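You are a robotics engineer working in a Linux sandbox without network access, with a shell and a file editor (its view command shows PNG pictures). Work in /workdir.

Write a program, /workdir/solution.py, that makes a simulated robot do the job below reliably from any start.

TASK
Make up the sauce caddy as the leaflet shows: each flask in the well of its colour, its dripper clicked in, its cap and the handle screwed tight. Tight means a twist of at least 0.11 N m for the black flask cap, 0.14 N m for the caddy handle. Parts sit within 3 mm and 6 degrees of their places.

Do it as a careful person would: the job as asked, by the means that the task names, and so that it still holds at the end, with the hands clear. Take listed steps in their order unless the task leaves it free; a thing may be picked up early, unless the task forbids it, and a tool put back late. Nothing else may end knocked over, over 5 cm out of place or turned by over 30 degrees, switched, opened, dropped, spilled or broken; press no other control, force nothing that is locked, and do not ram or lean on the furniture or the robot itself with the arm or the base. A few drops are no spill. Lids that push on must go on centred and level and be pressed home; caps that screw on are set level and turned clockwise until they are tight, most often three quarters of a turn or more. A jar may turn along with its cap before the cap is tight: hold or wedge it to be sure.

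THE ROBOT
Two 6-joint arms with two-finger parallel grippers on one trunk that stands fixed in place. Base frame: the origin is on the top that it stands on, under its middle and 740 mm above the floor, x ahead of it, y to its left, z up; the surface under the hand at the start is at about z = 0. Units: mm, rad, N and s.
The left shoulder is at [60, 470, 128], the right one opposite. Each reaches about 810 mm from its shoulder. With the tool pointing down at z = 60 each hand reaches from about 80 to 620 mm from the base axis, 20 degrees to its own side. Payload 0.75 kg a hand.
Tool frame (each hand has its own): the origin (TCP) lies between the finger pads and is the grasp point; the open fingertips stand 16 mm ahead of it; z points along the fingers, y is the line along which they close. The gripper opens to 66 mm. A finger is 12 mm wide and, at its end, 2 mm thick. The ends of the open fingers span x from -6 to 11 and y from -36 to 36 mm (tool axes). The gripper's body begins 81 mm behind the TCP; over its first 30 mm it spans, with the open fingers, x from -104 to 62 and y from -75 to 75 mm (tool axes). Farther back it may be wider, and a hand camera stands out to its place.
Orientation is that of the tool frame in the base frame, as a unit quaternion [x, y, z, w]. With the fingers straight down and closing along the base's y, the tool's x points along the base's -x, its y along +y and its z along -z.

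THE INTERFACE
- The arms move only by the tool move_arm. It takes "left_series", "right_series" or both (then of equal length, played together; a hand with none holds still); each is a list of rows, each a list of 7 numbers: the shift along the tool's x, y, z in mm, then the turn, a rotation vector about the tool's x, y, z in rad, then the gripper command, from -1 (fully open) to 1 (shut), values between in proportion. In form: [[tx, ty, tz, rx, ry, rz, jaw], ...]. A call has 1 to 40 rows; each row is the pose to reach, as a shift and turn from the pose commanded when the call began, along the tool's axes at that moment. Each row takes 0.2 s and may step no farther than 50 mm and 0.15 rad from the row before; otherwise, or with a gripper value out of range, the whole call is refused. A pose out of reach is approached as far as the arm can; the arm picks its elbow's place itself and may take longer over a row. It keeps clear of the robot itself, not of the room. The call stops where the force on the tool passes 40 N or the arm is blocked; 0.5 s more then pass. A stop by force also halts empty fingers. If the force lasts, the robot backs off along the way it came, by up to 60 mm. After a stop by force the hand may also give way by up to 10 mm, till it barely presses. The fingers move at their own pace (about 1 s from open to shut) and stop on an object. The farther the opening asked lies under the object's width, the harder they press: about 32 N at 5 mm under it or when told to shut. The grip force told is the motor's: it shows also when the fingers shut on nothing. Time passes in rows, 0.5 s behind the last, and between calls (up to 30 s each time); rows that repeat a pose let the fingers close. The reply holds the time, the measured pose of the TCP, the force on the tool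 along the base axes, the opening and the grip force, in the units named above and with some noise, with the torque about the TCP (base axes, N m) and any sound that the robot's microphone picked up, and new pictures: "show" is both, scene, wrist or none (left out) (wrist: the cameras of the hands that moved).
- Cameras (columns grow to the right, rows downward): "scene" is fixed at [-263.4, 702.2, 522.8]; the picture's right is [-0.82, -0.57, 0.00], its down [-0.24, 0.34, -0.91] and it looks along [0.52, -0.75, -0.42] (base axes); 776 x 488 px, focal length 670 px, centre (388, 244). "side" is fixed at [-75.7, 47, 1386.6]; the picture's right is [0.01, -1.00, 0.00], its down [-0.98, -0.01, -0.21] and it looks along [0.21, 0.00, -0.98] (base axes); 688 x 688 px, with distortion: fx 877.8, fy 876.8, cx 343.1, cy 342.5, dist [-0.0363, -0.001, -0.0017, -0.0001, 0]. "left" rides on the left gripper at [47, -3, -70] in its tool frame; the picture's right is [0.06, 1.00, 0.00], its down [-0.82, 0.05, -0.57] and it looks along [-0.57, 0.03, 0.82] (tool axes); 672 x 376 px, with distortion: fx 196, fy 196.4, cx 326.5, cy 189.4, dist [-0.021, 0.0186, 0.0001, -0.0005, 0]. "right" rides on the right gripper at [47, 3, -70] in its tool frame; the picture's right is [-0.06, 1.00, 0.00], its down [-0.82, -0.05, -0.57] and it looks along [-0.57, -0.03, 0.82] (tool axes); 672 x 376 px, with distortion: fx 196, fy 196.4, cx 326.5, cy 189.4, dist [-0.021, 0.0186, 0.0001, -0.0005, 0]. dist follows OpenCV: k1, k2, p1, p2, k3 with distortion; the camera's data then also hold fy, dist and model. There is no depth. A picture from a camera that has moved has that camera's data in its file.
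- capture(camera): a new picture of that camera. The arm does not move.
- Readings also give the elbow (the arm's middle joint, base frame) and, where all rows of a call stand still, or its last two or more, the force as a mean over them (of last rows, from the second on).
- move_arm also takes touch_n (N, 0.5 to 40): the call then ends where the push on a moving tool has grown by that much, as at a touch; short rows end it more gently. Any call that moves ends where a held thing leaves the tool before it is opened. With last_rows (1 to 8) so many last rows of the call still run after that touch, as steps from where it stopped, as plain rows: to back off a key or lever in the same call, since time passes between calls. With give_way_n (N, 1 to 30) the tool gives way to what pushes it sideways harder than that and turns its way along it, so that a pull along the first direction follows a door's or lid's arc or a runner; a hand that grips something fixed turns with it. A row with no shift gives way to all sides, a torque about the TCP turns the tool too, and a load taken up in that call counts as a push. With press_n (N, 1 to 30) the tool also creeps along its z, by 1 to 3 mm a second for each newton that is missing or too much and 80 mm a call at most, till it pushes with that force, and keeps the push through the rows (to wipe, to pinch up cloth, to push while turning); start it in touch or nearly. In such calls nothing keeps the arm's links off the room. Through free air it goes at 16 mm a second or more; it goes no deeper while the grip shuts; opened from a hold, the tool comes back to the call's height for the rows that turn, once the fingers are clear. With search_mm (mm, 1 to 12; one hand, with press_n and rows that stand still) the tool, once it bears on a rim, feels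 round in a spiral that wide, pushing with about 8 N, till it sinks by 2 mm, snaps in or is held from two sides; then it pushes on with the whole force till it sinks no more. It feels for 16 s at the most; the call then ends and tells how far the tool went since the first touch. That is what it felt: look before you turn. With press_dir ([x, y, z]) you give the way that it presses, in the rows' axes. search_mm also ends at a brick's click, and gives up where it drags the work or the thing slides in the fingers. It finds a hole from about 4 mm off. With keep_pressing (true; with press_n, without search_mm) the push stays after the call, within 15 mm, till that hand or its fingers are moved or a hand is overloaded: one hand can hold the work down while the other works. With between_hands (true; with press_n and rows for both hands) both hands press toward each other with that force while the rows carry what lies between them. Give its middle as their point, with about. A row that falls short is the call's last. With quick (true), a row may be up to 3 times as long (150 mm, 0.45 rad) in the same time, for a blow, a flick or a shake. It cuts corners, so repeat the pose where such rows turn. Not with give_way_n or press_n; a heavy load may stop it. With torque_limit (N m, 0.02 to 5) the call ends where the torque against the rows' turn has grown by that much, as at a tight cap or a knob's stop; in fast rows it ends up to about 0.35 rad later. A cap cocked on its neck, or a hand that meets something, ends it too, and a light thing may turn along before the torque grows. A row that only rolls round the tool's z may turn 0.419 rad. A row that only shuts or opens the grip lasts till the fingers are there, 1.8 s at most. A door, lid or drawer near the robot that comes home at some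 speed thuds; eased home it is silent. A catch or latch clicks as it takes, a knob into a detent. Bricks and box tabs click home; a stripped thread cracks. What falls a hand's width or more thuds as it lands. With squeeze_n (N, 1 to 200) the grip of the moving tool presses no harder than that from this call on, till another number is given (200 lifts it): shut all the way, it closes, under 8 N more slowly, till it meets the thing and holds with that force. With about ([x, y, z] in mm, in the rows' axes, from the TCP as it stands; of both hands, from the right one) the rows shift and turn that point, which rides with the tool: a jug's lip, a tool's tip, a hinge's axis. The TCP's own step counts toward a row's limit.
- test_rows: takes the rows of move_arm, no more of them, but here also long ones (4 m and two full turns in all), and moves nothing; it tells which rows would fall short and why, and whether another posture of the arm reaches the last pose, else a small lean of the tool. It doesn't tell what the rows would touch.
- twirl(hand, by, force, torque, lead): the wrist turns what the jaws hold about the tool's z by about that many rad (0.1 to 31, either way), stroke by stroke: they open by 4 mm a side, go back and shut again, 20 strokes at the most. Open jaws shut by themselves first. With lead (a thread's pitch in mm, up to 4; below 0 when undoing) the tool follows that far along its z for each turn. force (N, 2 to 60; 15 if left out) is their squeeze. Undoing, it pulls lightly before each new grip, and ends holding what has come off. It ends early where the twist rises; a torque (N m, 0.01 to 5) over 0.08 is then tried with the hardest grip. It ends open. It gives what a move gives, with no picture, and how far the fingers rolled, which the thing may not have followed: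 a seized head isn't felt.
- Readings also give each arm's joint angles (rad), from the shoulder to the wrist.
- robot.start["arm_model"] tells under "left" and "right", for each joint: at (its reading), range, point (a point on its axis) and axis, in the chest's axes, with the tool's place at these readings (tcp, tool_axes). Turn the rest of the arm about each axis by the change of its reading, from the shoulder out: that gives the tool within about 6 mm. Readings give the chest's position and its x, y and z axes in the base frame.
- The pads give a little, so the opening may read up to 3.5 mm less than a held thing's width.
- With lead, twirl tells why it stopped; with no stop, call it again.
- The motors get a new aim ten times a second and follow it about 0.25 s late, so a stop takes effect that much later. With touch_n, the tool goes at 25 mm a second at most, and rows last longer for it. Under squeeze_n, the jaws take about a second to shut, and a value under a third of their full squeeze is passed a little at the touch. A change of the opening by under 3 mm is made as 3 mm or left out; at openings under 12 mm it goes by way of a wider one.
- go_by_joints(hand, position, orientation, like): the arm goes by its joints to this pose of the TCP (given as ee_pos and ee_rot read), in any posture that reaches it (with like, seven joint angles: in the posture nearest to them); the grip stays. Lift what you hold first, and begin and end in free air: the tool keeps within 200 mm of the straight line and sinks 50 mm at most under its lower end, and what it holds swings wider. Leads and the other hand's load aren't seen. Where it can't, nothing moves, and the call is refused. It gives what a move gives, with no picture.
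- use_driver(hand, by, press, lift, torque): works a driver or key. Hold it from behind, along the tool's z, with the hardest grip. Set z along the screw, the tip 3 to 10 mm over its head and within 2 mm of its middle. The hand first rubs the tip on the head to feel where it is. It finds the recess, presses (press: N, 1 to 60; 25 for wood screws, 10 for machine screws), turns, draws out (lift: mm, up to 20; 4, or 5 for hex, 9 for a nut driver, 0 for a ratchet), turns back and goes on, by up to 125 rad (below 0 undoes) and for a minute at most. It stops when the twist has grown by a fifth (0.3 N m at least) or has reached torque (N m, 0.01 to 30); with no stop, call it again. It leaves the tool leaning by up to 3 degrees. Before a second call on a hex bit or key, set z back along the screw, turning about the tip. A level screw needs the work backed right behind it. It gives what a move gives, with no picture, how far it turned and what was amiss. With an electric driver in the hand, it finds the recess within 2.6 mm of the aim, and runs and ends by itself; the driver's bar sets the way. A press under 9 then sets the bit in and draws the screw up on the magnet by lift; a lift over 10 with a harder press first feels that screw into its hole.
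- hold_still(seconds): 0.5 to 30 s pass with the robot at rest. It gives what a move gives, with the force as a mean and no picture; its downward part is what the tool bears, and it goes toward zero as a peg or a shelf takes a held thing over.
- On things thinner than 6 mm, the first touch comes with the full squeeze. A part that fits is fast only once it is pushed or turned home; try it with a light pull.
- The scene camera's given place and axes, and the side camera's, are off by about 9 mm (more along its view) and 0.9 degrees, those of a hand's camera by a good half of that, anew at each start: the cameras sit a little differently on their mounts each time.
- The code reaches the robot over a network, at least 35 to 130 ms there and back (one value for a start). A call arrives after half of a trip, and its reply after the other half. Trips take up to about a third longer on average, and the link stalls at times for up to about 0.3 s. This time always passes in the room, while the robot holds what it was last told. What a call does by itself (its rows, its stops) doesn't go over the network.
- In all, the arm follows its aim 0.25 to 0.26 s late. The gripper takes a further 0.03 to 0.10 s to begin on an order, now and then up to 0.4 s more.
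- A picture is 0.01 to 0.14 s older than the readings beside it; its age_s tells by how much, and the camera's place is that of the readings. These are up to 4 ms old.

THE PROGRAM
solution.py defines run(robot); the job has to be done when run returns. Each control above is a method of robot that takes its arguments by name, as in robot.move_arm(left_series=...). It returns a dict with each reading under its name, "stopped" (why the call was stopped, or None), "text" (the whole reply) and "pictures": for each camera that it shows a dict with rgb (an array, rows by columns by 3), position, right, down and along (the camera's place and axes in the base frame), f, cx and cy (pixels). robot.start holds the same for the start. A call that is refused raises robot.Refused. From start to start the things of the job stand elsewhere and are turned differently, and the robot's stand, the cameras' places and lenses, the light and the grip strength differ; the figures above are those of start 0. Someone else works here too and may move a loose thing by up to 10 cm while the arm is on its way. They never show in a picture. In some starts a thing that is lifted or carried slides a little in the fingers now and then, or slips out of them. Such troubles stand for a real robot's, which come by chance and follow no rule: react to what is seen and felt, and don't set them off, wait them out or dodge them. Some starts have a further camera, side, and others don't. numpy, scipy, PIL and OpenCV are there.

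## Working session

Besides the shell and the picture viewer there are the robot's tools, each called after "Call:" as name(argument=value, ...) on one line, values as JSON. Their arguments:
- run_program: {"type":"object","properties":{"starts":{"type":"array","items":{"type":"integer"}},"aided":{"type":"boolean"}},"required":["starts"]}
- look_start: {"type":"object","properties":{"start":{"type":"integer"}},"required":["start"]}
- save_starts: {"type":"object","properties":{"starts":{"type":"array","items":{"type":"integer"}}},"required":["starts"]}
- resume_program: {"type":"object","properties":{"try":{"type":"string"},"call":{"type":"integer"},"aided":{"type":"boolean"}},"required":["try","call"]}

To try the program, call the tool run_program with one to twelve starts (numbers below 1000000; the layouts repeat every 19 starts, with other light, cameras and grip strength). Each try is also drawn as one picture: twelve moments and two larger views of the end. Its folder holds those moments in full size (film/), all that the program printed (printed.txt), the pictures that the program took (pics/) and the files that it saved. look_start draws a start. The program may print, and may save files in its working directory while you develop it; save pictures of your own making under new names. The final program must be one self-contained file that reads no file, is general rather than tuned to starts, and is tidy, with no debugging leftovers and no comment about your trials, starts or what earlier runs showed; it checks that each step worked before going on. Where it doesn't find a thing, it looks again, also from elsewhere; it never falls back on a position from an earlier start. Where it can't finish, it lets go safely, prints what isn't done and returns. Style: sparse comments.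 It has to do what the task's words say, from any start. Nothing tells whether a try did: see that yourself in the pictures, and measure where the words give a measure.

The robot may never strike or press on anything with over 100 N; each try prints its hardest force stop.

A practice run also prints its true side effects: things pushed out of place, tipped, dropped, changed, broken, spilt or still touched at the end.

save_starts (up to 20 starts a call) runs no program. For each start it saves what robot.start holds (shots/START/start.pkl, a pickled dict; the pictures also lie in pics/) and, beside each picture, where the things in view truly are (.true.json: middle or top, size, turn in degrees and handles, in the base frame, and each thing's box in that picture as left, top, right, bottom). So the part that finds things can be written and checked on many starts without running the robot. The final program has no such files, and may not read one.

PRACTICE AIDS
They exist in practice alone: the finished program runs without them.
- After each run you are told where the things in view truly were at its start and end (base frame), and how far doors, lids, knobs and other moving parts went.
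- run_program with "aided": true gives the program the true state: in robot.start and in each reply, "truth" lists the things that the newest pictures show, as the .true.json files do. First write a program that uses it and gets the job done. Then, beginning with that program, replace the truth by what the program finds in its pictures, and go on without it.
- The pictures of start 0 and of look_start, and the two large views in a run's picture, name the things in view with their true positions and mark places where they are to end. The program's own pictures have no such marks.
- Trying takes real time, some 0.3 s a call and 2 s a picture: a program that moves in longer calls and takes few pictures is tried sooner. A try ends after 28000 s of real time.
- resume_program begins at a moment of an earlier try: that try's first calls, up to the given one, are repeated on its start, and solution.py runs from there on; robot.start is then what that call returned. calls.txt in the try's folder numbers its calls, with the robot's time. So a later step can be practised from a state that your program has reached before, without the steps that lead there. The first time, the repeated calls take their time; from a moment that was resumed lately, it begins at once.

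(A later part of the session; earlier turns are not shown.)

```bash
cd /workdir && ls && wc -l src/*.py && cat build.py && cat src/p0_base.py
```

```text
body.py
build.py
cal.pkl
calls.py
cmds.py
ds.py
exp
explib.py
fr.py
kin.py
logs.py
mont.py
pics
plot.py
rck.py
replay.py
runs
see.py
shots
solution.py
src
start0
sub.py
t_core.py
t_dims.py
t_drip.py
t_find.py
t_fing.py
t_fing2.py
t_fit.py
t_fit2.py
t_geo.py
t_geo2.py
t_kin.py
t_plan.py
t_play.py
t_rect.py
t_steps.py
t_stiff.py
t_track.py
t_x.py
tools_list.py
tools_mont.py
tr.py
v
vis0.py
  141 src/p0_base.py
  110 src/p1_models.py
  267 src/p2_vision.py
  200 src/p3_arm.py
  209 src/p4_cell.py
  169 src/p5_find.py
  347 src/p6_hands.py
  145 src/p7_job.py
 1588 total
import sys,glob
parts=sorted(glob.glob('src/p*.py'))
s=''.join(open(f).read() for f in parts)
for f in sys.argv[1:]: s+='\n\n'+open(f).read()
open('solution.py','w').write(s.rstrip()+'\n')
compile(s,'solution.py','exec')
"""Makes up the sauce caddy: flasks, drippers, caps and handle, in the leaflet's order.

The hand cameras track edge models of the parts. One Kalman filter holds the places of the
parts together with the errors of both arms, so every look also calibrates the arm.
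"""
import copy

import cv2
import numpy as np
from numpy.linalg import inv, norm
from scipy import ndimage
from scipy.optimize import linear_sum_assignment
from scipy.spatial.transform import Rotation

X, Y, Z = np.eye(3)


class Trouble(Exception):
    """A step did not work; it may be tried again."""


# ---------------------------------------------------------------- geometry

def rot(vector):
    return Rotation.from_rotvec(vector).as_matrix()


def rotvec(R):
    return Rotation.from_matrix(R).as_rotvec()


def spin(axis, angle):
    angle = np.asarray(angle, float)
    i, j = (axis + 1) % 3, (axis + 2) % 3
    R = np.zeros(angle.shape + (3, 3))
    R[..., axis, axis] = 1
    R[..., i, i] = R[..., j, j] = np.cos(angle)
    R[..., j, i], R[..., i, j] = np.sin(angle), -np.sin(angle)
    return R


def pose(p=(0, 0, 0), R=np.eye(3)):
    p = np.asarray(p, float)
    T = np.zeros(np.broadcast_shapes(p.shape[:-1], R.shape[:-2]) + (4, 4))
    T[..., :3, :3], T[..., :3, 3], T[..., 3, 3] = R, p, 1
    return T


def apply(T, points):
    points = np.asarray(points, float)
    if points.ndim == 1:
        return T[..., :3, :3] @ points + T[..., :3, 3]
    return points @ T[..., :3, :3].swapaxes(-1, -2) + T[..., None, :3, 3]


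def nudge(step):
    return pose(step[:3], rot(step[3:]))


def twists(T):
    """Turns a small shift and turn in the frame T into a twist about the base origin."""
    R = T[:3, :3]
    return np.block([[R, np.cross(T[:3, 3], R.T).T], [0 * R, R]])


def unit(v):
    return v / (norm(v, axis=-1, keepdims=True) + 1e-12)


def wrap(angle, period=2 * np.pi):
    return (angle + period / 2) % period - period / 2


def heading(T):
    return np.arctan2(T[1, 0], T[0, 0])


def lean(T):
    return np.arccos(np.clip(T[..., 2, 2], -1, 1))


def downward(yaw, tilt=0.):
    """Tool pointing down with its camera looking toward yaw; tilt swings the fingers that way."""
    return spin(2, yaw) @ spin(1, np.pi - np.asarray(tilt))


def distance(solids, points):
    """Signed distance to upright rounded blocks, each (x, y, bottom, top, half x, half y, radius)."""
    best = np.full(points.shape[:-1], np.inf)
    for x, y, bottom, top, hx, hy, radius in solids:
        a, b = abs(points[..., 0] - x) - hx + radius, abs(points[..., 1] - y) - hy + radius
        side = np.hypot(np.maximum(a, 0), np.maximum(b, 0)) + np.minimum(np.maximum(a, b), 0) - radius
        end = np.maximum(bottom - points[..., 2], points[..., 2] - top)
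        best = np.minimum(best, np.hypot(np.maximum(side, 0), np.maximum(end, 0))
                          + np.minimum(np.maximum(side, end), 0))
    return best


# ---------------------------------------------------------------- arm kinematics, from the shoulder

UPPER, BEND, FORE, HAND = 305.85, 0.19595, 300., 199.8
LEAST_FOLD = 0.25
LOW = np.array([-2.6, -1.7, 0.3, -2.9, 0.2, -2.95])
HIGH = np.array([2.6, 1.15, 2.95, 2.9, 2.12, 2.95])


def forward(q, stretch=(0, 0)):
    """Tool pose, joint axes and a point on each axis."""
    waist = spin(2, q[..., 0])
    elbow = (waist @ spin(1, q[..., 1] + BEND))[..., 2] * (UPPER + stretch[0])
    fore = waist @ spin(1, q[..., 1] + q[..., 2])
    wrist = elbow + fore[..., 2] * (FORE + stretch[1])
    rolled = fore @ spin(2, q[..., 3])
    R = rolled @ spin(1, q[..., 4]) @ spin(2, q[..., 5])
    axes = [waist[..., 2], waist[..., 1], waist[..., 1], fore[..., 2], rolled[..., 1], R[..., 2]]
    points = [0 * elbow, 0 * elbow, elbow, wrist, wrist, wrist]
    return pose(wrist + R[..., 2] * HAND, R), np.stack(axes, -2), np.stack(points, -2)


def inverse(T, stretch=(0, 0), least_fold=0.):
    upper, fore = UPPER + stretch[0], FORE + stretch[1]
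    x, y, z = np.moveaxis(T[..., :3, 3] - T[..., :3, 2] * HAND, -1, 0)
    out = np.hypot(x, y)
    fold = np.arccos(np.clip((out ** 2 + z ** 2 - upper ** 2 - fore ** 2) / (2 * upper * fore), -1, np.cos(least_fold)))
    waist = np.arctan2(y, x)
    shoulder = np.arctan2(out, z) - np.arctan2(fore * np.sin(fold), upper + fore * np.cos(fold)) - BEND
    M = (spin(2, waist) @ spin(1, shoulder + fold + BEND)).swapaxes(-1, -2) @ T[..., :3, :3]
    return np.stack([waist, shoulder, fold + BEND, np.arctan2(M[..., 1, 2], M[..., 0, 2]), lean(M),
                     np.arctan2(M[..., 2, 1], -M[..., 2, 0])], -1)


def gravity(q, load=0.):
    """Torque of the arm's weight at each joint, N m."""
    T, axes, points = forward(q)
    elbow, wrist = points[..., 2, :], points[..., 3, :]
    masses = [(0.79, 0.7 * elbow, 1), (0.73, 0.37 * elbow + 0.63 * wrist, 2),
              (0.8, apply(T, (-8, 0, -95)), 5), (load, T[..., :3, 3], 5)]
    return sum(9.81e-3 * mass * (np.cross(Z, at[..., None, :] - points) * axes).sum(-1) * (np.arange(6) <= last)
               for mass, at, last in masses)
```

```bash
cd /workdir && cat src/p1_models.py && cat src/p2_vision.py
```

```text
# ---------------------------------------------------------------- shapes of the parts

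# How an edge looks: weights on (outside - inside) of R, G, B; whether it is a thin line; its scatter in px.
DARK, WOOD, HOLE = (.33, .34, .33, 0, .3), (0, .5, .5, 0, .3), (1, 0, 0, 0, .3)
WHITE, GLASS, LINE = (0, 0, -1, 0, .3), (0, 0, -.9, 0, .7), (0, 0, 1, 1, .3)
TINTED, WARM = (0, 0, 1, 0, .7), (-1.2, 0, 1.6, 0, .5)
BRASS, RUDDY, BLACK = (0, -1, 1.6, 0, .6), (-2, 1.5, .8, 0, .5), (1.2, .5, -.7, 0, .3)
FINE = 0.5


def segment(a, b, trim=0.):
    a, b = np.array(a, float), np.array(b, float)
    along = unit(b - a)
    return a + np.arange(trim + FINE / 2, norm(b - a) - trim, FINE)[:, None] * along, along


def perimeter(hx, hy, radius):
    """Points round a rounded rectangle, with their outward normals."""
    points, normals = [], []
    for k in range(4):
        a, b = ((hx, hy), (hy, hx))[k % 2]
        run = np.arange(radius - b + FINE / 2, b - radius, FINE)
        count = int(radius * np.pi / 2 / FINE)
        angle = np.r_[0 * run, (np.arange(count) + .5) * np.pi / 2 / max(count, 1)]
        n = spin(2, angle)[..., 0]
        p = np.c_[0 * angle + a - radius, np.r_[run, np.full(count, b - radius)], 0 * angle] + radius * n
        points.append(p @ spin(2, k * np.pi / 2).T)
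        normals.append(n @ spin(2, k * np.pi / 2).T)
    return np.vstack(points), np.vstack(normals)


def strokes(points, along, out, look):
    return np.hstack([np.broadcast_to(part, (len(points), np.shape(part)[-1])) for part in (points, along, out, look)])


def disc(radius, bottom, top):
    return 0, 0, bottom, top, radius, radius, radius


class Model:
    """Solids for hiding and clearance; outlines and flat marks for tracking."""

    def __init__(self, solids, outlines=(), marks=(), lines=(), spacing=2.5):
        self.solids, self.lines, self.spacing = solids, [np.zeros((0, 14)), *lines], spacing
        self.outlines = [(solid, *perimeter(*solid[4:]), look) for solid, look in outlines]
        self.marks = []
        for place, size, look in marks:
            p, n = perimeter(*size)
            R = place[:3, :3]
            self.marks.append((place, strokes(apply(place, p), np.cross(Z, n) @ R.T, n @ R.T, look)))
        corners = np.array([(x + s * hx, y + s * hy, z) for x, y, low, high, hx, hy, _ in solids
                            for s, z in ((-1, low), (1, high))] or [(0, 0, 0)])
        self.middle = (corners.min(0) + corners.max(0)) / 2
        self.size = norm(corners.max(0) - self.middle)

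    def edges(self, eye):
        """Rows of point, tangent, outward direction and look, as seen from the eye."""
        found = self.lines + [mark for place, mark in self.marks
                              if unit(eye - place[:3, 3]) @ place[:3, 2] > 0.1]
        for (x, y, bottom, top, *_), p, n, look in self.outlines:
            p = p + (x, y, 0)
            facing = ((eye - p) * n).sum(1) > 0
            for z, up in ((bottom, -1), (top, 1)):
                rim = facing != (up * (eye[2] - z) > 0)
                found.append(strokes(p[rim] + z * Z, np.cross(Z, n[rim]), n[rim] + up * Z, look))
            for i in np.flatnonzero(facing != np.roll(facing, 1)):
                corner = (p[i] + p[i - 1]) / 2
                found.append(strokes(*segment(corner + bottom * Z, corner + top * Z), n[i] + n[i - 1], look))
        return np.vstack(found)


def finger_model(opening):
    lines = []
    for side in (-1, 1):
        y = side * (opening / 2 - 0.13)
        lines += [strokes(*segment((9.38, y + side * 1.415, 16), (17.4, y + side * 16.6, -22), 3), X + Z, DARK),
                  strokes(*segment((-0.56, y, 16), (9.38, y, 16), 1.5), -side * Y, DARK),
                  strokes(*segment((-0.56, y, 16), (-15.14, y + side * 3.5, -30), 3), -side * Y, DARK)]
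    return Model([], lines=lines)


WELLS = {'red': (-37, 37), 'yellow': (37, 37), 'green': (-37, -37), 'brown': (37, -37)}
CADDY_TOP, WELL_FLOOR = 40., 8.
FLASK_TOP, CAP_REST, CAP_SEAT, HANDLE_REST, HANDLE_SEAT = 124., 118., 111., 33.5, 30.
SOCKETS = [pose((x, 0, 30)) for x in (-84, -42, 0, 42)]

CADDY = Model(
    [(0, 0, 0, CADDY_TOP, 74, 74, 0)], [((0, 0, 0, CADDY_TOP, 74, 74, 0), WOOD)],
    [(pose((x, y, CADDY_TOP)), (21.8, 21.8, 0), HOLE) for x, y in WELLS.values()]
    + [(pose((x, np.sign(y) * 66.9, CADDY_TOP + .2)), (15.8, 4.9, 0), LINE) for x, y in WELLS.values()]
    + [(pose((0, 0, CADDY_TOP)), (4.3, 4.3, 4.3), HOLE)])
FLASK = Model(
    [(0, 0, 0, 90, 21, 21, 7), disc(17, 0, 96), disc(10.6, 0, FLASK_TOP)],
    [((0, 0, 2, 89, 20.6, 20.6, 7), TINTED), (disc(10.8, 101, FLASK_TOP), GLASS)],
    [(pose(R=spin(2, k * np.pi / 2)) @ pose((21, 0, 57), spin(1, np.pi / 2)), (13.5, 13, 0), WHITE) for k in range(4)])
HOLDER = Model(
    [(0, 0, 0, 5, 104.5, 28, 0), (0, 0, 0, 30, 104.5, 17, 0)],
    [((0, 0, 0, 5, 104.5, 28, 0), WARM), ((0, 0, 5, 30, 104.5, 17, 0), WARM)],
    [(pose((84, 0, 30)), (5, 5, 5), HOLE)])
DRIPPER = Model([disc(10.5, 0, 2), disc(6, 0, 11), disc(2.4, 0, 16), disc(5.5, -8, 0)], [(disc(10.5, 0.8, 2), GLASS)],
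                [(pose((0, 0, 16)), (2.4, 2.4, 2.4), WHITE), (pose((0, 0, 16)), (1.1, 1.1, 1.1), HOLE)], spacing=1.2)
CAP = Model([disc(14.4, 0, 31), disc(13.4, 0, 32)], [(disc(14.3, 0, 30.8), BLACK)])
KNOB = [disc(14.9, 153, 165), disc(13.2, 149, 169.5), disc(10.4, 146, 173)]
HANDLE = Model([disc(4, 0, 10), disc(5, 10, 146), *KNOB],
               [(disc(3.9, 0, 10), BRASS), (disc(4.9, 10, 146), BRASS), *((part, RUDDY) for part in KNOB)])
LYING = pose((0, 0, 10), spin(1, np.radians(86))) @ pose((0, 0, -86.5))
LEAFLET = Model([(0, 60, 0, 298, 215, 60, 0)])
OTHER_HAND = Model([(4, 0, -40, 16, 20, 54, 0), (0, 0, -81, -40, 32, 75, 0), (-21, 0, -260, -70, 83, 75, 0)])


# ---------------------------------------------------------------- seeing

def sample(image, pixels):
    flat = pixels.reshape(-1, 2).astype(np.float32)
    padded = np.vstack([flat, np.zeros((1024 - len(flat) % 1024, 2), np.float32)]).reshape(-1, 1024, 2)
    values = cv2.remap(image, padded, None, cv2.INTER_LINEAR, borderMode=cv2.BORDER_REPLICATE)
    return values.reshape(-1, *image.shape[2:])[:len(flat)].reshape(pixels.shape[:-1] + image.shape[2:])


class Shot:
    """A hand camera's picture, scaled so that the table top is about (1, 1, 1)."""

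    def __init__(self, arm, picture):
        self.arm, self.rgb, self.opening = arm, picture['rgb'], arm.opening
        self.focal = np.array([picture['f'], picture.get('fy', picture['f'])])
        self.centre = np.array([picture['cx'], picture['cy']])
        self.lens = picture.get('dist', np.zeros(5))
        self.q = inverse(inv(arm.stand) @ camera_pose(picture) @ inv(arm.mount))
        self.blurs = {}
        self.cover()

    def image(self, blur=0):
        if blur not in self.blurs:
            image = (self.rgb / self.arm.table_colour).astype(np.float32)
            self.blurs[blur] = cv2.GaussianBlur(image, (0, 0), blur) if blur else image
        return self.blurs[blur]

    def pixels(self, points):
        depth = np.maximum(points[..., 2], 1e-3)
        x, y = np.clip(points[..., 0] / depth, -4, 4), np.clip(points[..., 1] / depth, -4, 4)
        k1, k2, p1, p2, k3 = self.lens
        r = x * x + y * y
        gain = 1 + r * (k1 + r * (k2 + r * k3))
        return np.stack([x * gain + 2 * p1 * x * y + p2 * (r + 2 * x * x),
                         y * gain + p1 * (r + 2 * y * y) + 2 * p2 * x * y], -1) * self.focal + self.centre

    def cover(self):
        """Masks the picture's border and the fingers."""
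        mask = np.zeros(self.rgb.shape[:2], np.uint8)
        for side in (-1, 1):
            y = side * self.opening / 2
            corners = [(-15.14, y + side * 3.5, -30), (-0.56, y, 16), (9.38, y, 16), (9.38, y + side * 1.4, 16),
                       (17.4, y + side * 16.6, -22)]
            u = self.pixels(apply(inv(self.arm.eye()), corners))
            below = u[0] + 3 * (u[0] - u[1])
            outline = np.vstack([below, u, u[-1] + (side * 700, -25), below + (side * 900, 0)])
            cv2.fillPoly(mask, [np.round(outline).astype(np.int32)], 1)
        mask[[0, -1]] = mask[:, [0, -1]] = 1
        self.free = cv2.distanceTransform(1 - mask, cv2.DIST_L2, 3)

    def shows(self, points, margin=3):
        return (points[..., 2] > 15) & (sample(self.free, self.pixels(points)) > margin)


def camera_pose(picture):
    axes = np.array([picture['right'], picture['down'], picture['along']], float).T
    return pose(picture['position'], Rotation.from_matrix(axes).as_matrix())


def hidden(points, blockers, depth=0.):
    """Which points, in camera axes, lie behind one of the (pose, model) blockers."""
    rays, lengths = unit(points), norm(points, axis=1)
    result = np.zeros(len(points), bool)
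    for place, model in blockers:
        middle = apply(place, model.middle)
        near = (norm(np.cross(rays, middle), axis=1) < model.size) & (lengths > rays @ middle - model.size) & ~result
        if near.any():
            far = np.minimum(lengths[near], rays[near] @ middle + model.size)
            along = np.maximum(far[:, None] - np.r_[1.5, 3, 5, np.arange(8, 2 * model.size, 4)], 0)
            inside = distance(model.solids, apply(inv(place), rays[near, None] * along[..., None])) < -depth
            result[near] = inside.any(1)
    return result


class Edges:
    """The edge points of a model that a shot should show when the model is at this place."""

    def __init__(self, shot, model, place, blockers):
        rows = model.edges(inv(place)[:3, 3])
        u = shot.pixels(apply(place, rows[:, :3]))
        along = shot.pixels(apply(place, rows[:, :3] + FINE * rows[:, 3:6])) - u
        walked = np.cumsum(np.minimum(norm(along, axis=1), model.spacing)) // model.spacing
        keep = np.diff(walked, prepend=0) > 0
        seen = apply(place, rows[keep, :3])
        shown = shot.shows(seen) if model.solids else (u[keep] > 3).all(1)
        shown[shown] = ~hidden(seen[shown], blockers)
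        shown[shown] = ~hidden(seen[shown], [(place, model)], 0.7)
        keep[keep] = shown
        rows, self.u, self.along = rows[keep], u[keep], unit(along[keep])
        self.points, self.weights, self.thin = rows[:, :3], rows[:, 9:12], rows[:, 12] > 0
        motion = np.stack([shot.pixels(apply(place, self.points + .01 * d)) - self.u for d in (X, Y, Z)], 1) / .01
        normal = self.along[:, ::-1] * (-1, 1)
        self.normal = normal * np.sign(np.einsum('ni,nij,nj->n', rows[:, 6:9], motion, normal))[:, None]
        slope = np.einsum('nij,nj->ni', motion, self.normal)
        self.jacobian = np.hstack([slope, np.cross(self.points, slope)])
        self.scatter = rows[:, 13] * np.hypot(1, 0.5 * norm(slope, axis=1))

    def contrast(self, shot, places, scale):
        """How well the picture fits each of many nearby places, at a coarse scale."""
        pick = np.flatnonzero(~self.thin)
        pick = pick[::1 + len(pick) // 70]
        u, image, reach = shot.pixels(apply(places, self.points[pick])), shot.image(scale / 2), scale * self.normal[pick]
        step = ((sample(image, u + reach) - sample(image, u - reach)) * self.weights[pick]).sum(-1)
        return np.tanh(step / 0.3).mean(-1)

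    def search(self, shot, reach):
        """Offset in pixels to the best edge along each normal, whether there is one, and whether all is dark there."""
        s = np.arange(-reach - 2.5, reach + 2.6, .5)
        line = self.u[:, None] + self.normal[:, None] * s[:, None]
        profile = sum(sample(shot.image(), line + self.along[:, None] * a) for a in (-1, 0, 1)) / 3
        f = (profile * self.weights[:, None]).sum(-1)
        response = np.where(self.thin[:, None], f[:, 4:-4] - (f[:, :-8] + f[:, 8:]) / 2,
                            (f[:, 6:-2] + f[:, 5:-3] - f[:, 3:-5] - f[:, 2:-6]) / 2)
        a, b, c, s = response[:, :-2], response[:, 1:-1], response[:, 2:], s[5:-5]
        strength = np.where((b >= a) & (b >= c) & (b > 0.03), np.sqrt(abs(b)), 0) * np.exp(-.5 * (s / reach) ** 2)
        best = np.arange(len(f)), strength.argmax(1)
        a, b, c = a[best], b[best], c[best]
        offset = s[best[1]] + np.clip(.25 * (a - c) / np.minimum(a - 2 * b + c, -1e-6), -.5, .5)
        return offset, strength[best] > 0, profile.mean(-1).max(1) < .45


class Match:
    """Fits a model to a shot, from a place in camera axes with the given covariance."""

    def __init__(self, shot, model, place, covariance, blockers):
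        self.step, self.share, self.count, self.surprise = np.zeros(6), 0., 0, 0.
        edges = Edges(shot, model, place, blockers)
        if len(edges.u) < 10:
            return
        covariance = covariance + np.diag([.15] * 3 + [.001] * 3) ** 2
        spread = np.sqrt(((edges.jacobian @ covariance) * edges.jacobian).sum(1).mean())
        if spread > 1.2 and not edges.thin.all():
            self.step = self.roam(shot, edges, place, covariance, spread)
        for reach in (5, 3, 2, 2) if spread > 0.7 else (3, 2):
            edges = Edges(shot, model, place @ nudge(self.step), blockers)
            self.count = len(edges.u)
            if self.count < 10:
                return
            offset, found, murky = edges.search(shot, reach)
            fits = self.solve(edges, offset, found, covariance, reach)
        self.share = fits.sum() / np.where(murky & ~fits, .3, 1).sum()
        self.surprise = self.step @ np.linalg.solve(covariance, self.step)

    @staticmethod
    def roam(shot, edges, place, covariance, spread):
        random, root = np.random.default_rng(0), np.linalg.cholesky(covariance)
        best, width = np.zeros((1, 6)), 1.5
        while True:
            count = int(np.clip(300 * spread * width, 400, 3000))
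            draws = np.vstack([best, best[random.integers(len(best), size=count)] + width * random.normal(size=(count, 6))])
            steps = draws @ root.T
            scale = float(np.clip(round(spread * width / 4), 2, 6))
            score = edges.contrast(shot, place @ pose(steps[:, :3], rot(steps[:, 3:])), scale)
            best = draws[np.argsort(0.003 * (draws ** 2).sum(1) - score)[:12]]
            width *= 0.35
            if spread * width < 0.8:
                return root @ best[0]

    def solve(self, edges, offset, found, covariance, reach):
        # A common inward or outward bias of each kind of edge is estimated along and dropped.
        _, kind = np.unique(edges.weights @ (1, 3, 7) + edges.thin, return_inverse=True)
        J = np.hstack([edges.jacobian, np.eye(kind.max() + 1)[kind]])
        prior = np.diag(np.r_[np.ones(6), np.bincount(kind) / np.bincount(kind, edges.scatter)]) ** 2
        prior[:6, :6] = inv(covariance)
        target, residual = offset + edges.jacobian @ self.step, offset
        noise = edges.scatter ** 2 * max(1, len(J) / 40)
        for limit in np.geomspace(2. * reach, .4 * reach, 6):
            weight = found * np.clip(1 - (residual / np.maximum(limit, 3.3 * edges.scatter)) ** 2, 0, 1) ** 2 / noise
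            normal = J.T @ (J * weight[:, None]) + prior
            solution = np.linalg.solve(normal, J.T @ (weight * target))
            residual = target - J @ solution
        self.step, total = solution[:6], inv(inv(normal)[:6, :6])
        self.information, self.pull = total - prior[:6, :6], total @ self.step
        return found & (abs(residual) < np.minimum(2.3 * edges.scatter, 1.3))


class Belief:
    """The joint covariance of all arms and things."""

    def __init__(self):
        self.P, self.members = np.zeros((0, 0)), []

    def enrol(self, member, sigma):
        member.slot = slice(len(self.P), len(self.P) + len(sigma))
        self.P = np.pad(self.P, (0, len(sigma)))
        self.P[member.slot, member.slot] = np.diag(sigma) ** 2
        self.members.append(member)

    def save(self):
        return self.P.copy(), [dict(vars(member)) for member in self.members]

    def load(self, saved):
        self.P = saved[0].copy()
        for member, values in zip(self.members, saved[1]):
            vars(member).update(values)

    def fade(self, slot, keep, covariance):
        self.P[slot] *= keep
        self.P[:, slot] *= keep
        self.P[slot, slot] += covariance

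    def fuse(self, H, information, pull):
        floor = np.diag([.08] * 3 + [.0008] * 3) ** 2
        gain = self.P @ H.T @ inv(np.eye(6) + information @ (H @ self.P @ H.T + floor))
        change = gain @ pull
        self.P -= gain @ information @ H @ self.P
        self.P = (self.P + self.P.T) / 2
        for member in self.members:
            member.correct(change[member.slot])


def level(shift, turn, tip=0.0005, rise=0.05):
    return np.array([shift, shift, rise, tip, tip, turn])


class Thing:
    """A part, placed on the table (no parent), in a hand or on another part."""

    def __init__(self, belief, name, model):
        self.belief, self.name, self.model = belief, name, model
        self.parent, self.local, self.share = None, None, 0.
        belief.enrol(self, np.zeros(6))

    def put(self, local, sigma, parent=None):
        self.parent, self.local = parent, local
        self.belief.fade(self.slot, 0, 0)
        self.loosen(sigma)

    def held(self):
        return isinstance(self.parent, Arm)

    def covariance(self, sigma):
        """A held thing turns about the grasp point, any other about its own origin."""
        axes = inv(twists(self.local if self.held() else pose(R=self.local[:3, :3])))
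        return axes @ np.diag(sigma) ** 2 @ axes.T

    def loosen(self, sigma):
        """Allows for a move of about sigma, in the parent's axes."""
        self.belief.fade(self.slot, 1, self.covariance(sigma))

    def hand_to(self, parent):
        """Lets the thing ride on another parent, keeping all that is known of its place."""
        place, P = self.place(), self.belief.P
        rows = inv(twists(place)) @ (self.jacobian() - (parent.jacobian() if parent else 0))
        P[self.slot] = rows @ P
        P[:, self.slot] = P @ rows.T
        self.parent, self.local = parent, inv(parent.place()) @ place if parent else place

    def correct(self, change):
        if self.local is not None:
            self.local = self.local @ nudge(change)

    def place(self):
        return self.parent.place() @ self.local if self.parent else self.local

    def jacobian(self):
        J = self.parent.jacobian() if self.parent else np.zeros((6, len(self.belief.P)))
        J[:, self.slot] = twists(self.place())
        return J

    def root(self):
        return self.parent.root() if isinstance(self.parent, Thing) else self

    def rides_on(self, other):
        return self is other or self.parent is other or isinstance(self.parent, Thing) and self.parent.rides_on(other)
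```

```bash
cd /workdir && cat src/p3_arm.py && cat src/p4_cell.py
```

```text
# ---------------------------------------------------------------- the arms

OFFSET, DRIFT, SAG, STAND, STRETCH, MOUNT = (slice(*s) for s in ((0, 6), (6, 12), (12, 18), (18, 24), (24, 26), (26, 32)))
DRIFT_SIGMA = np.array([.001, .001, .001, .002, .002, .002])
ARM_SIGMA = np.r_[.012, .012, .012, .04, .015, .04, DRIFT_SIGMA, 0, .0012, .0012, .003, .003, 0,
                  [1.5] * 3, [.006] * 3, 1.5, 1.5, [5.5] * 3, [.007] * 3]
DROOP = 0.0027
FRICTION = np.array([.0045, .010, .007, .002, .003, .005])
GIVE = np.array([.0037, .0037, .0037, .018, .018, .018])
OPEN = 66.


class Arm:
    """Joint values are always as the robot reads them; poses are true ones."""

    def __init__(self, robot, belief, name):
        self.robot, self.belief, self.name = robot, belief, name
        self.side = 1 if name == 'left' else -1
        self.stand = pose((60, 470 * self.side, 128))
        self.error = np.zeros(len(ARM_SIGMA))
        belief.enrol(self, ARM_SIGMA)
        self.mount = inv(self.read_pose(robot.start)) @ camera_pose(robot.start['pictures'][name])
        self.table_colour = np.array([150., 140., 110.])
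        self.jaw, self.load, self.slack, self.aimed = -1., 0., np.zeros(6), None
        self.read(robot.start)
        self.q_seen = self.q

    def read_pose(self, reply):
        return pose(reply[self.name + '_ee_pos'], Rotation.from_quat(reply[self.name + '_ee_rot']).as_matrix())

    def read(self, reply):
        self.reply, self.opening = reply, reply[self.name + '_width']
        self.q = inverse(inv(self.stand) @ self.read_pose(reply))
        return reply

    def force(self):
        return np.array(self.reply[self.name + '_force'])

    def twist(self):
        return self.reply[self.name + '_torque'][2]

    def correct(self, change):
        self.error = self.error + change

    def bend(self, q):
        return self.error[OFFSET] + self.error[DRIFT] + self.error[SAG] * gravity(q, self.load)

    def base(self):
        return self.stand @ nudge(self.error[STAND])

    def place(self, q=None):
        q = self.q if q is None else q
        return self.base() @ forward(q + self.bend(q), self.error[STRETCH])[0]

    def solve(self, T):
        q = inverse(inv(self.base()) @ T, self.error[STRETCH], LEAST_FOLD)
        return q - self.bend(q)

    def reaches(self, T):
        q = self.solve(T)
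        near = norm((self.place(q) - T)[..., :3, 3], axis=-1) < 1
        return near & (q > LOW).all(-1) & (q < HIGH).all(-1)

    def eye(self):
        return self.mount @ nudge(self.error[MOUNT])

    def jacobian(self, camera=False):
        base = self.base()
        T, axes, points = forward(self.q + self.bend(self.q), self.error[STRETCH])
        axes, points = axes @ base[:3, :3].T, apply(base, points)
        joints = np.vstack([np.cross(points, axes).T, axes.T])
        links = np.vstack([unit(points[2:4] - points[1:3]).T, np.zeros((3, 2))])
        J = np.zeros((6, len(self.belief.P)))
        J[:, self.slot] = np.hstack([joints, joints, joints * gravity(self.q, self.load), twists(base), links,
                                     twists(base @ T @ self.eye()) * camera])
        return J

    def stand_as_in(self, shot):
        """The part of the arm's error that changes with posture fades with the way gone."""
        keep = np.exp(-norm(shot.q - self.q_seen) / 0.6)
        self.q = self.q_seen = shot.q
        self.error[DRIFT] *= keep
        slot = slice(self.slot.start + DRIFT.start, self.slot.start + DRIFT.stop)
        self.belief.fade(slot, keep, (1 - keep ** 2) * np.diag(DRIFT_SIGMA) ** 2)

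    def shoot(self):
        return Shot(self, self.robot.capture(camera=self.name)['pictures'][self.name])

    def aim(self, q, slack):
        """The pose to command so that the soft joints come to rest at q."""
        q = q - DROOP * gravity(q, self.load) + FRICTION * slack
        q[..., 2] = np.maximum(q[..., 2], BEND + .03)
        return forward(q)[0]

    def send(self, steps, **options):
        rows = [[*map(float, T[:3, 3]), *map(float, rotvec(T[:3, :3])), float(self.jaw)] for T in steps]
        return self.read(self.robot.move_arm(**{self.name + '_series': rows}, **options))

    def follow(self, path, touching=False, onset=.001, **options):
        """Runs through joint values, one row each; returns why it stopped early, if it did.

        In free air each move starts from the readings, after a touch from the last aim.
        A joint's aim leads by its friction once it has gone by the onset.
        """
        path = list(path)
        while path:
            last = self.q if self.aimed is None else self.aimed
            aims = [self.aim(last, self.slack)]
            while path and len(aims) <= 40:
                slack = np.clip(self.slack + (path[0] - last) / onset, -1, 1)
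                aim = self.aim(path[0], slack)
                step = inv(aims[-1]) @ aim
                size = max(norm(step[:3, 3]) / 48, norm(rotvec(step[:3, :3])) / .145)
                if size > 1:
                    path.insert(0, last + (path[0] - last) / np.ceil(size))
                else:
                    last, self.slack = path.pop(0), slack
                    aims.append(aim)
            stopped = self.send(inv(aims[0]) @ aims[1:], **options)['stopped']
            self.aimed = last if touching and not stopped else None
            if stopped:
                return stopped

    def pace(self, stations, speed, turning=.1):
        """Cuts a dense joint path into rows of at most speed mm, easing in and out, and coming to rest."""
        T = forward(stations)[0]
        turn = rotvec(T[:-1, :3, :3].swapaxes(1, 2) @ T[1:, :3, :3])
        cost = np.max([norm(np.diff(T[:, :3, 3], axis=0), axis=1) / speed, norm(turn, axis=1) / turning,
                       abs(np.diff(stations, axis=0)).max(1) / 0.14], 0)
        gone = np.r_[0, np.cumsum(cost + 1e-9)]
        ramp = np.ones(int(np.ceil(gone[-1])))
        ramp = np.r_[.35, ramp, .35, .12, 0] if gone[-1] > 1 else np.r_[ramp, 0, 0]
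        marks = np.cumsum(ramp) / ramp.sum() * gone[-1]
        return np.stack([np.interp(marks, gone, stations[:, j]) for j in range(6)], 1)

    def joint_line(self, *ends):
        return np.vstack([np.linspace(a, b, 2 + int(abs(b - a).max() / .03)) for a, b in zip(ends, ends[1:])])

    def tool_line(self, start, goal):
        share = np.linspace(0, 1, 3 + int(norm(goal[:3, 3] - start[:3, 3]) / 6))[:, None]
        turn = rotvec(start[:3, :3].T @ goal[:3, :3])
        return self.solve(pose(start[:3, 3] + share * (goal[:3, 3] - start[:3, 3]), start[:3, :3] @ rot(share * turn)))

    def upward(self, start, tip, height):
        """Joint values that lift a point of the tool straight up, leaning the tool where the arm is too short."""
        foot, shoulder = apply(start, tip), self.base()[:3, 3]
        tilts = rot(np.linspace(0, .8, 161)[:, None] * unit(np.cross(foot - shoulder, Z)))
        lifted = pose(foot + np.linspace(0, height, 3 + int(height / 6))[:, None, None] * Z, tilts) @ pose(-foot) @ start
        span = norm(apply(lifted, (0, 0, -HAND)) - shoulder, axis=-1)
        longest = max(span[0, 0], (UPPER + FORE + self.error[STRETCH].sum()) * np.cos(LEAST_FOLD / 2))
        return self.solve(lifted[np.arange(len(span)), np.maximum(span, longest).argmin(1)])

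    def slide(self, goal, speed=25, **options):
        return self.follow(self.pace(self.tool_line(self.place(), goal), speed), **options)

    def rise(self, height):
        self.follow(self.pace(self.upward(self.place(), 16 * Z, height), 18))

    def trim(self, tip, shift, touching=False):
        """Shifts a point of the tool a little by the wrist and, for height, the shoulder; the other joints stay stuck."""
        start = self.q if self.aimed is None else self.aimed
        joints, rows = ([1, 3, 4, 5], [0, 1, 2, 3]) if shift[2] else ([3, 4, 5], [0, 1, 3])
        q, target = start.copy(), apply(forward(start)[0], tip) + shift
        for _ in range(2):
            T, axes, points = forward(q)
            J = np.c_[np.cross(axes, apply(T, tip) - points), 200 * axes[:, 2]].T
            q[joints] += np.linalg.lstsq(J[rows][:, joints], np.r_[target - apply(T, tip), 0][rows], .02)[0]
        before = self.q
        self.follow(self.pace(self.joint_line(start, q), 4), touching)
        self.log('trim', self.name, shift, apply(forward(self.q)[0], tip) - target, 1000 * (q - start), 1000 * (self.q - q))

    def log(self, *words):
        pass

    def settle(self, goal, tip=(0, 0, 0), tolerance=1., upright=2.):
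        """Corrects until a point of the tool is where the goal has it, within tolerance sideways and upright in height."""
        for attempt in range(6):
            now = self.place()
            miss = apply(goal, tip) - apply(now, tip)
            if attempt < 2 and (norm(miss[:2]) > 4 or abs(miss[2]) > 8 or norm(rotvec(goal[:3, :3] @ now[:3, :3].T)) > .03):
                self.slide(goal)
            elif abs(miss[2]) > upright and attempt < 4:
                self.trim(tip, miss)
            elif norm(miss[:2]) > tolerance:
                self.trim(tip, miss * (1, 1, 0))
            else:
                return

    def push(self, q, tip, force):
        """Aims beyond q so that the springy joints push with this force at a point of the tool."""
        T, axes, points = forward(q)
        beyond = q + GIVE * (np.cross(axes, apply(T, tip) - points) @ force) / 1000
        line = self.joint_line(self.q if self.aimed is None else self.aimed, beyond)
        return self.follow(self.pace(line, 5), touching=True)

    def grip(self, opening, **options):
        self.jaw = float(np.clip(1 - 2 * opening / OPEN, -1, 1))
        self.send([np.eye(4)], **options)


# ---------------------------------------------------------------- the work place

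def hand_points(opening):
    """Points on the fingers and the gripper's body, each with the gap it should keep."""
    rows = []
    for d in (0, 5, 11, 18, 26, 35, 46, 58, 72, 86):
        for x in np.linspace(-0.6 - .32 * d, 9.4 + .21 * d, 2 + (d > 15)):
            for y in (opening / 2 + .08 * d, opening / 2 + 1.4 + min(.4 * d, 8 + .3 * d)):
                rows += [(x, side * y, 16 - d, 1.5 + d / 25) for side in (-1, 1)]
    for x in np.linspace(-104, 62, 9):
        for y in np.linspace(-75, 75, 8):
            rows += [(x, y, z, 5) for z in (-81, -110, -150) if z == -81 or x in (-104, 62) or abs(y) == 75]
    return np.array(rows + [(47, y, -70, 14) for y in (-12, 12)])


def skin(model):
    rows = [np.c_[perimeter(*size)[0][::14, :2] + (x, y)] for x, y, _, _, *size in model.solids]
    return np.array([(*p, z, 3) for ring, solid in zip(rows, model.solids) for p in ring
                     for z in np.linspace(solid[2], solid[3], 2 + int((solid[3] - solid[2]) / 20))])


FIXTURES = Model([(0, 0, 0, 110, 54, 54, 54), (-12, 0, 0, 900, 42, 36, 36),
                  (40, 470, 0, 60, 125, 105, 90), (40, -470, 0, 60, 125, 105, 90),
                  (60, 470, 0, 200, 70, 70, 70), (60, -470, 0, 200, 70, 70, 70)])
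SURVEYS = [[(230, 40, -80, 0), (260, 170, -90, 0), (350, 200, 0, 0), (400, 330, -20, 15), (260, 340, -90, 0),
            (220, 200, 0, 0), (60, 230, 0, 0)],
           [(330, 420, -45, 0), (400, 260, -45, 10), (300, 110, -45, 5), (170, 110, -45, 0), (130, 250, -100, 0)]]
SURVEY_HEIGHT = 290
SEEN = 0.5
LOOSE = [level(1.5, .03), level(6, .12)]
SLID = np.array([1.5, .3, 2, .01, .05, .02])
IN_HAND = {DRIPPER: [SLID / 2], CAP: [SLID], FLASK: [SLID, 4 * SLID], HANDLE: [SLID, 4 * SLID]}


class Cell:
    """Knows where things are, looks at them, and moves the arms clear of them."""

    def __init__(self, robot):
        self.robot, self.belief = robot, Belief()
        self.arms = [Arm(robot, self.belief, name) for name in ('left', 'right')]
        self.things, self.active = [], None
        self.leaflet = self.thing('leaflet', LEAFLET)
        self.caddy, self.holder = self.thing('caddy', CADDY), self.thing('holder', HOLDER)
        self.flasks = {colour: self.thing(colour + ' flask', FLASK) for colour in WELLS}
        self.drippers = [self.thing('dripper', DRIPPER) for _ in WELLS]
        self.caps = [self.thing('cap', CAP) for _ in WELLS]
        self.handle = self.thing('handle', HANDLE)

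    def thing(self, name, model):
        self.things.append(Thing(self.belief, name, model))
        return self.things[-1]

    def known(self, *but):
        return [thing for thing in self.things if thing.local is not None and thing not in but]

    def other(self, arm):
        return self.arms[arm is self.arms[0]]

    def load_of(self, arm):
        return next((thing for thing in self.known() if thing.parent is arm), None)

    def match(self, shot, thing):
        arm = shot.arm
        arm.stand_as_in(shot)
        view, place = inv(arm.place() @ arm.eye()), thing.place()
        H = inv(twists(place)) @ (thing.jacobian() - arm.jacobian(camera=True))
        blockers = [(view @ other.place(), other.model) for other in self.known(thing)]
        return Match(shot, thing.model, view @ place, H @ self.belief.P @ H.T, blockers), H

    def measure(self, shot, things):
        """Updates things from a shot; returns the share of their edges that it shows in place."""
        found = expected = 0
        for thing in things:
            match, H = self.match(shot, thing)
            thing.share = match.share * (match.surprise < 24)
            thing.match = match
            if thing.share >= SEEN:
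                self.belief.fuse(H, match.information, match.pull)
            found, expected = found + thing.share * match.count, expected + match.count
        return found / max(expected, 1)

    def track(self, shot, thing, slacks=()):
        """Measures a thing with all that it is part of; a move by a slack is believed if that fits clearly better."""
        root = thing.root()
        group = sorted((other for other in self.known() if other.rides_on(root)),
                       key=lambda other: (other is not root, other.rides_on(thing)))
        shot.arm.stand_as_in(shot)
        before = self.belief.save()
        best, after = self.measure(shot, group), self.belief.save()
        allowed = None
        for slack in slacks:
            if best < 0.7:
                self.belief.load(before)
                root.loosen(slack)
                share = self.measure(shot, group)
                if share > max(best + 0.13, SEEN):
                    best, after = share, self.belief.save()
                    allowed = slack
        self.belief.load(after)
        self.note(group, best, allowed)
        return best

    def note(self, thing, best, allowed):
        pass

    def say(self, *words):
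        pass

    def look(self, arm, *things):
        """Takes a picture and measures the things in it; returns those that it does not show."""
        shot = arm.shoot()
        if not any(thing.rides_on(self.caddy) for thing in things):
            self.track(shot, self.caddy)
        return [thing for thing in things
                if self.track(shot, thing, IN_HAND[thing.model] if thing.held() else LOOSE) < SEEN or thing.share < .8 * SEEN]

    def fit_fingers(self, arm, shots):
        """Finds the camera's place on the hand from the fingers in the mean of the shots."""
        fingers = Thing(self.belief, 'fingers', finger_model(shots[0].opening))
        fingers.put(np.eye(4), np.zeros(6), arm)
        mean = copy.copy(shots[-1])
        mean.rgb, mean.blurs = np.mean([shot.rgb for shot in shots], 0), {}
        match, H = self.match(mean, fingers)
        if match.share < 0.5:
            raise Trouble('the fingers of the %s hand are not where they should be' % arm.name)
        self.belief.fuse(H, match.information, match.pull)
        for shot in shots:
            shot.cover()

    def room(self, arm, q, opening, ignore=(), carried=None, alone=False):
        """The least gap, beyond the gaps to be kept, of the hand, the forearm and what is carried."""
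        marks = hand_points(opening)
        if carried is not None:
            model, hold = carried
            marks = np.vstack([marks, np.c_[apply(hold, skin(model)[:, :3]), skin(model)[:, 3]]])
        T, _, joints = forward(q + arm.bend(q), arm.error[STRETCH])
        share = np.linspace(0, 1, 8)[:, None]
        forearm = joints[:, 2:3] * (1 - share) + joints[:, 3:4] * share
        points = apply(arm.base(), np.concatenate([apply(T, marks[:, :3]), forearm], 1))
        keep = np.r_[marks[:, 3], [45] * 8]
        gap = np.minimum(points[..., 2] + 1, 200) - keep
        obstacles = [(thing.place(), thing.model) for thing in self.known(*ignore) if not thing.rides_on(arm)]
        if not alone:
            obstacles.append((self.other(arm).place(), OTHER_HAND))
        for place, model in obstacles + [(np.eye(4), FIXTURES)]:
            near = norm(points - apply(place, model.middle), axis=-1) < model.size + 60
            if near.any():
                apart = distance(model.solids, apply(inv(place), points[near])) - np.broadcast_to(keep, near.shape)[near]
                gap[near] = np.minimum(gap[near], apart)
        return gap.min(1)

    def route(self, arm, goal):
        """A dense joint path to the joint values of the goal: up, if need be toward open ground, across and down."""
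        held = self.load_of(arm)
        carried = held and (held.model, held.local)
        tip = held.local[:3, 3] if held else 16 * Z
        ends = np.array([arm.q, goal])
        room = self.room(arm, ends, arm.opening, carried=carried)
        best = (-np.inf, None)
        for inward in (0, 80, 160, 240):
            for height in (0, 70, 120, 170, 200, 240, 290):
                legs = []
                for T in arm.place(ends):
                    leg = arm.upward(T, tip, max(0, height - apply(T, tip)[2]))
                    top, home = arm.place(leg[-1]), (np.array([300, 260 * arm.side, 0]) - T[:3, 3]) * (1, 1, 0)
                    legs.append(np.vstack([leg, arm.tool_line(top, pose(unit(home) * min(norm(home), inward)) @ top)]))
                path = np.vstack([legs[0], arm.joint_line(legs[0][-1], legs[1][-1]), legs[1][::-1]])
                tool = arm.place(path)
                if held and held.model is FLASK:
                    axis = (tool @ held.local)[:, :3, 2]
                    back = unit(np.cross(axis, Z)) * np.maximum(lean(tool @ held.local) - .2, 0)[:, None]
                    path = arm.solve(pose(tool[:, :3, 3], rot(back) @ tool[:, :3, :3]))
                path = np.clip(path, np.minimum(LOW - .08, ends.min(0)), np.maximum(HIGH + .03, ends.max(0)))
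                tool = arm.place(path)
                if abs(np.diff(path, axis=0)).max() > .3 or held and held.model is FLASK and lean(tool @ held.local).max() > .55:
                    continue
                away = norm(tool[:, None, :3, 3] - tool[[0, -1], :3, 3], axis=-1)
                wanted = np.minimum(np.minimum(room - 1.5, 2) + .25 * np.maximum(away - 10, 0), 18).min(1)
                gaps = self.room(arm, path, arm.opening, carried=carried)
                if (gaps >= wanted).all():
                    return path
                if (gaps > np.minimum(wanted, -1)).all():
                    best = max(best, ((gaps - wanted).min(), path), key=lambda option: option[0])
        if best[1] is None:
            raise Trouble('no free way for the %s arm' % arm.name)
        return best[1]

    def travel(self, arm, goal, speed=36, alone=True):
        if alone and self.active not in (arm, None):
            self.park(self.active)
        self.active = arm
        stopped = arm.follow(arm.pace(self.route(arm, arm.solve(goal)), speed))
        if stopped:
            raise Trouble('the %s arm was stopped: %s' % (arm.name, stopped))

    def park(self, arm):
        held = self.load_of(arm)
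        tilt = np.pi - lean(held.local) if held and held.model is not HANDLE else 0
        self.travel(arm, pose((270 + 200 * np.sin(tilt), 440 * arm.side, 310), downward(0, tilt)), 42, alone=False)
        self.active = None

    def sweep(self, arm, views):
        shots = []
        for x, y, yaw, tilt in views:
            self.travel(arm, pose((x, y * arm.side, SURVEY_HEIGHT), downward(*np.radians([yaw * arm.side, tilt]))), 42)
            shots.append(arm.shoot())
        return shots
```

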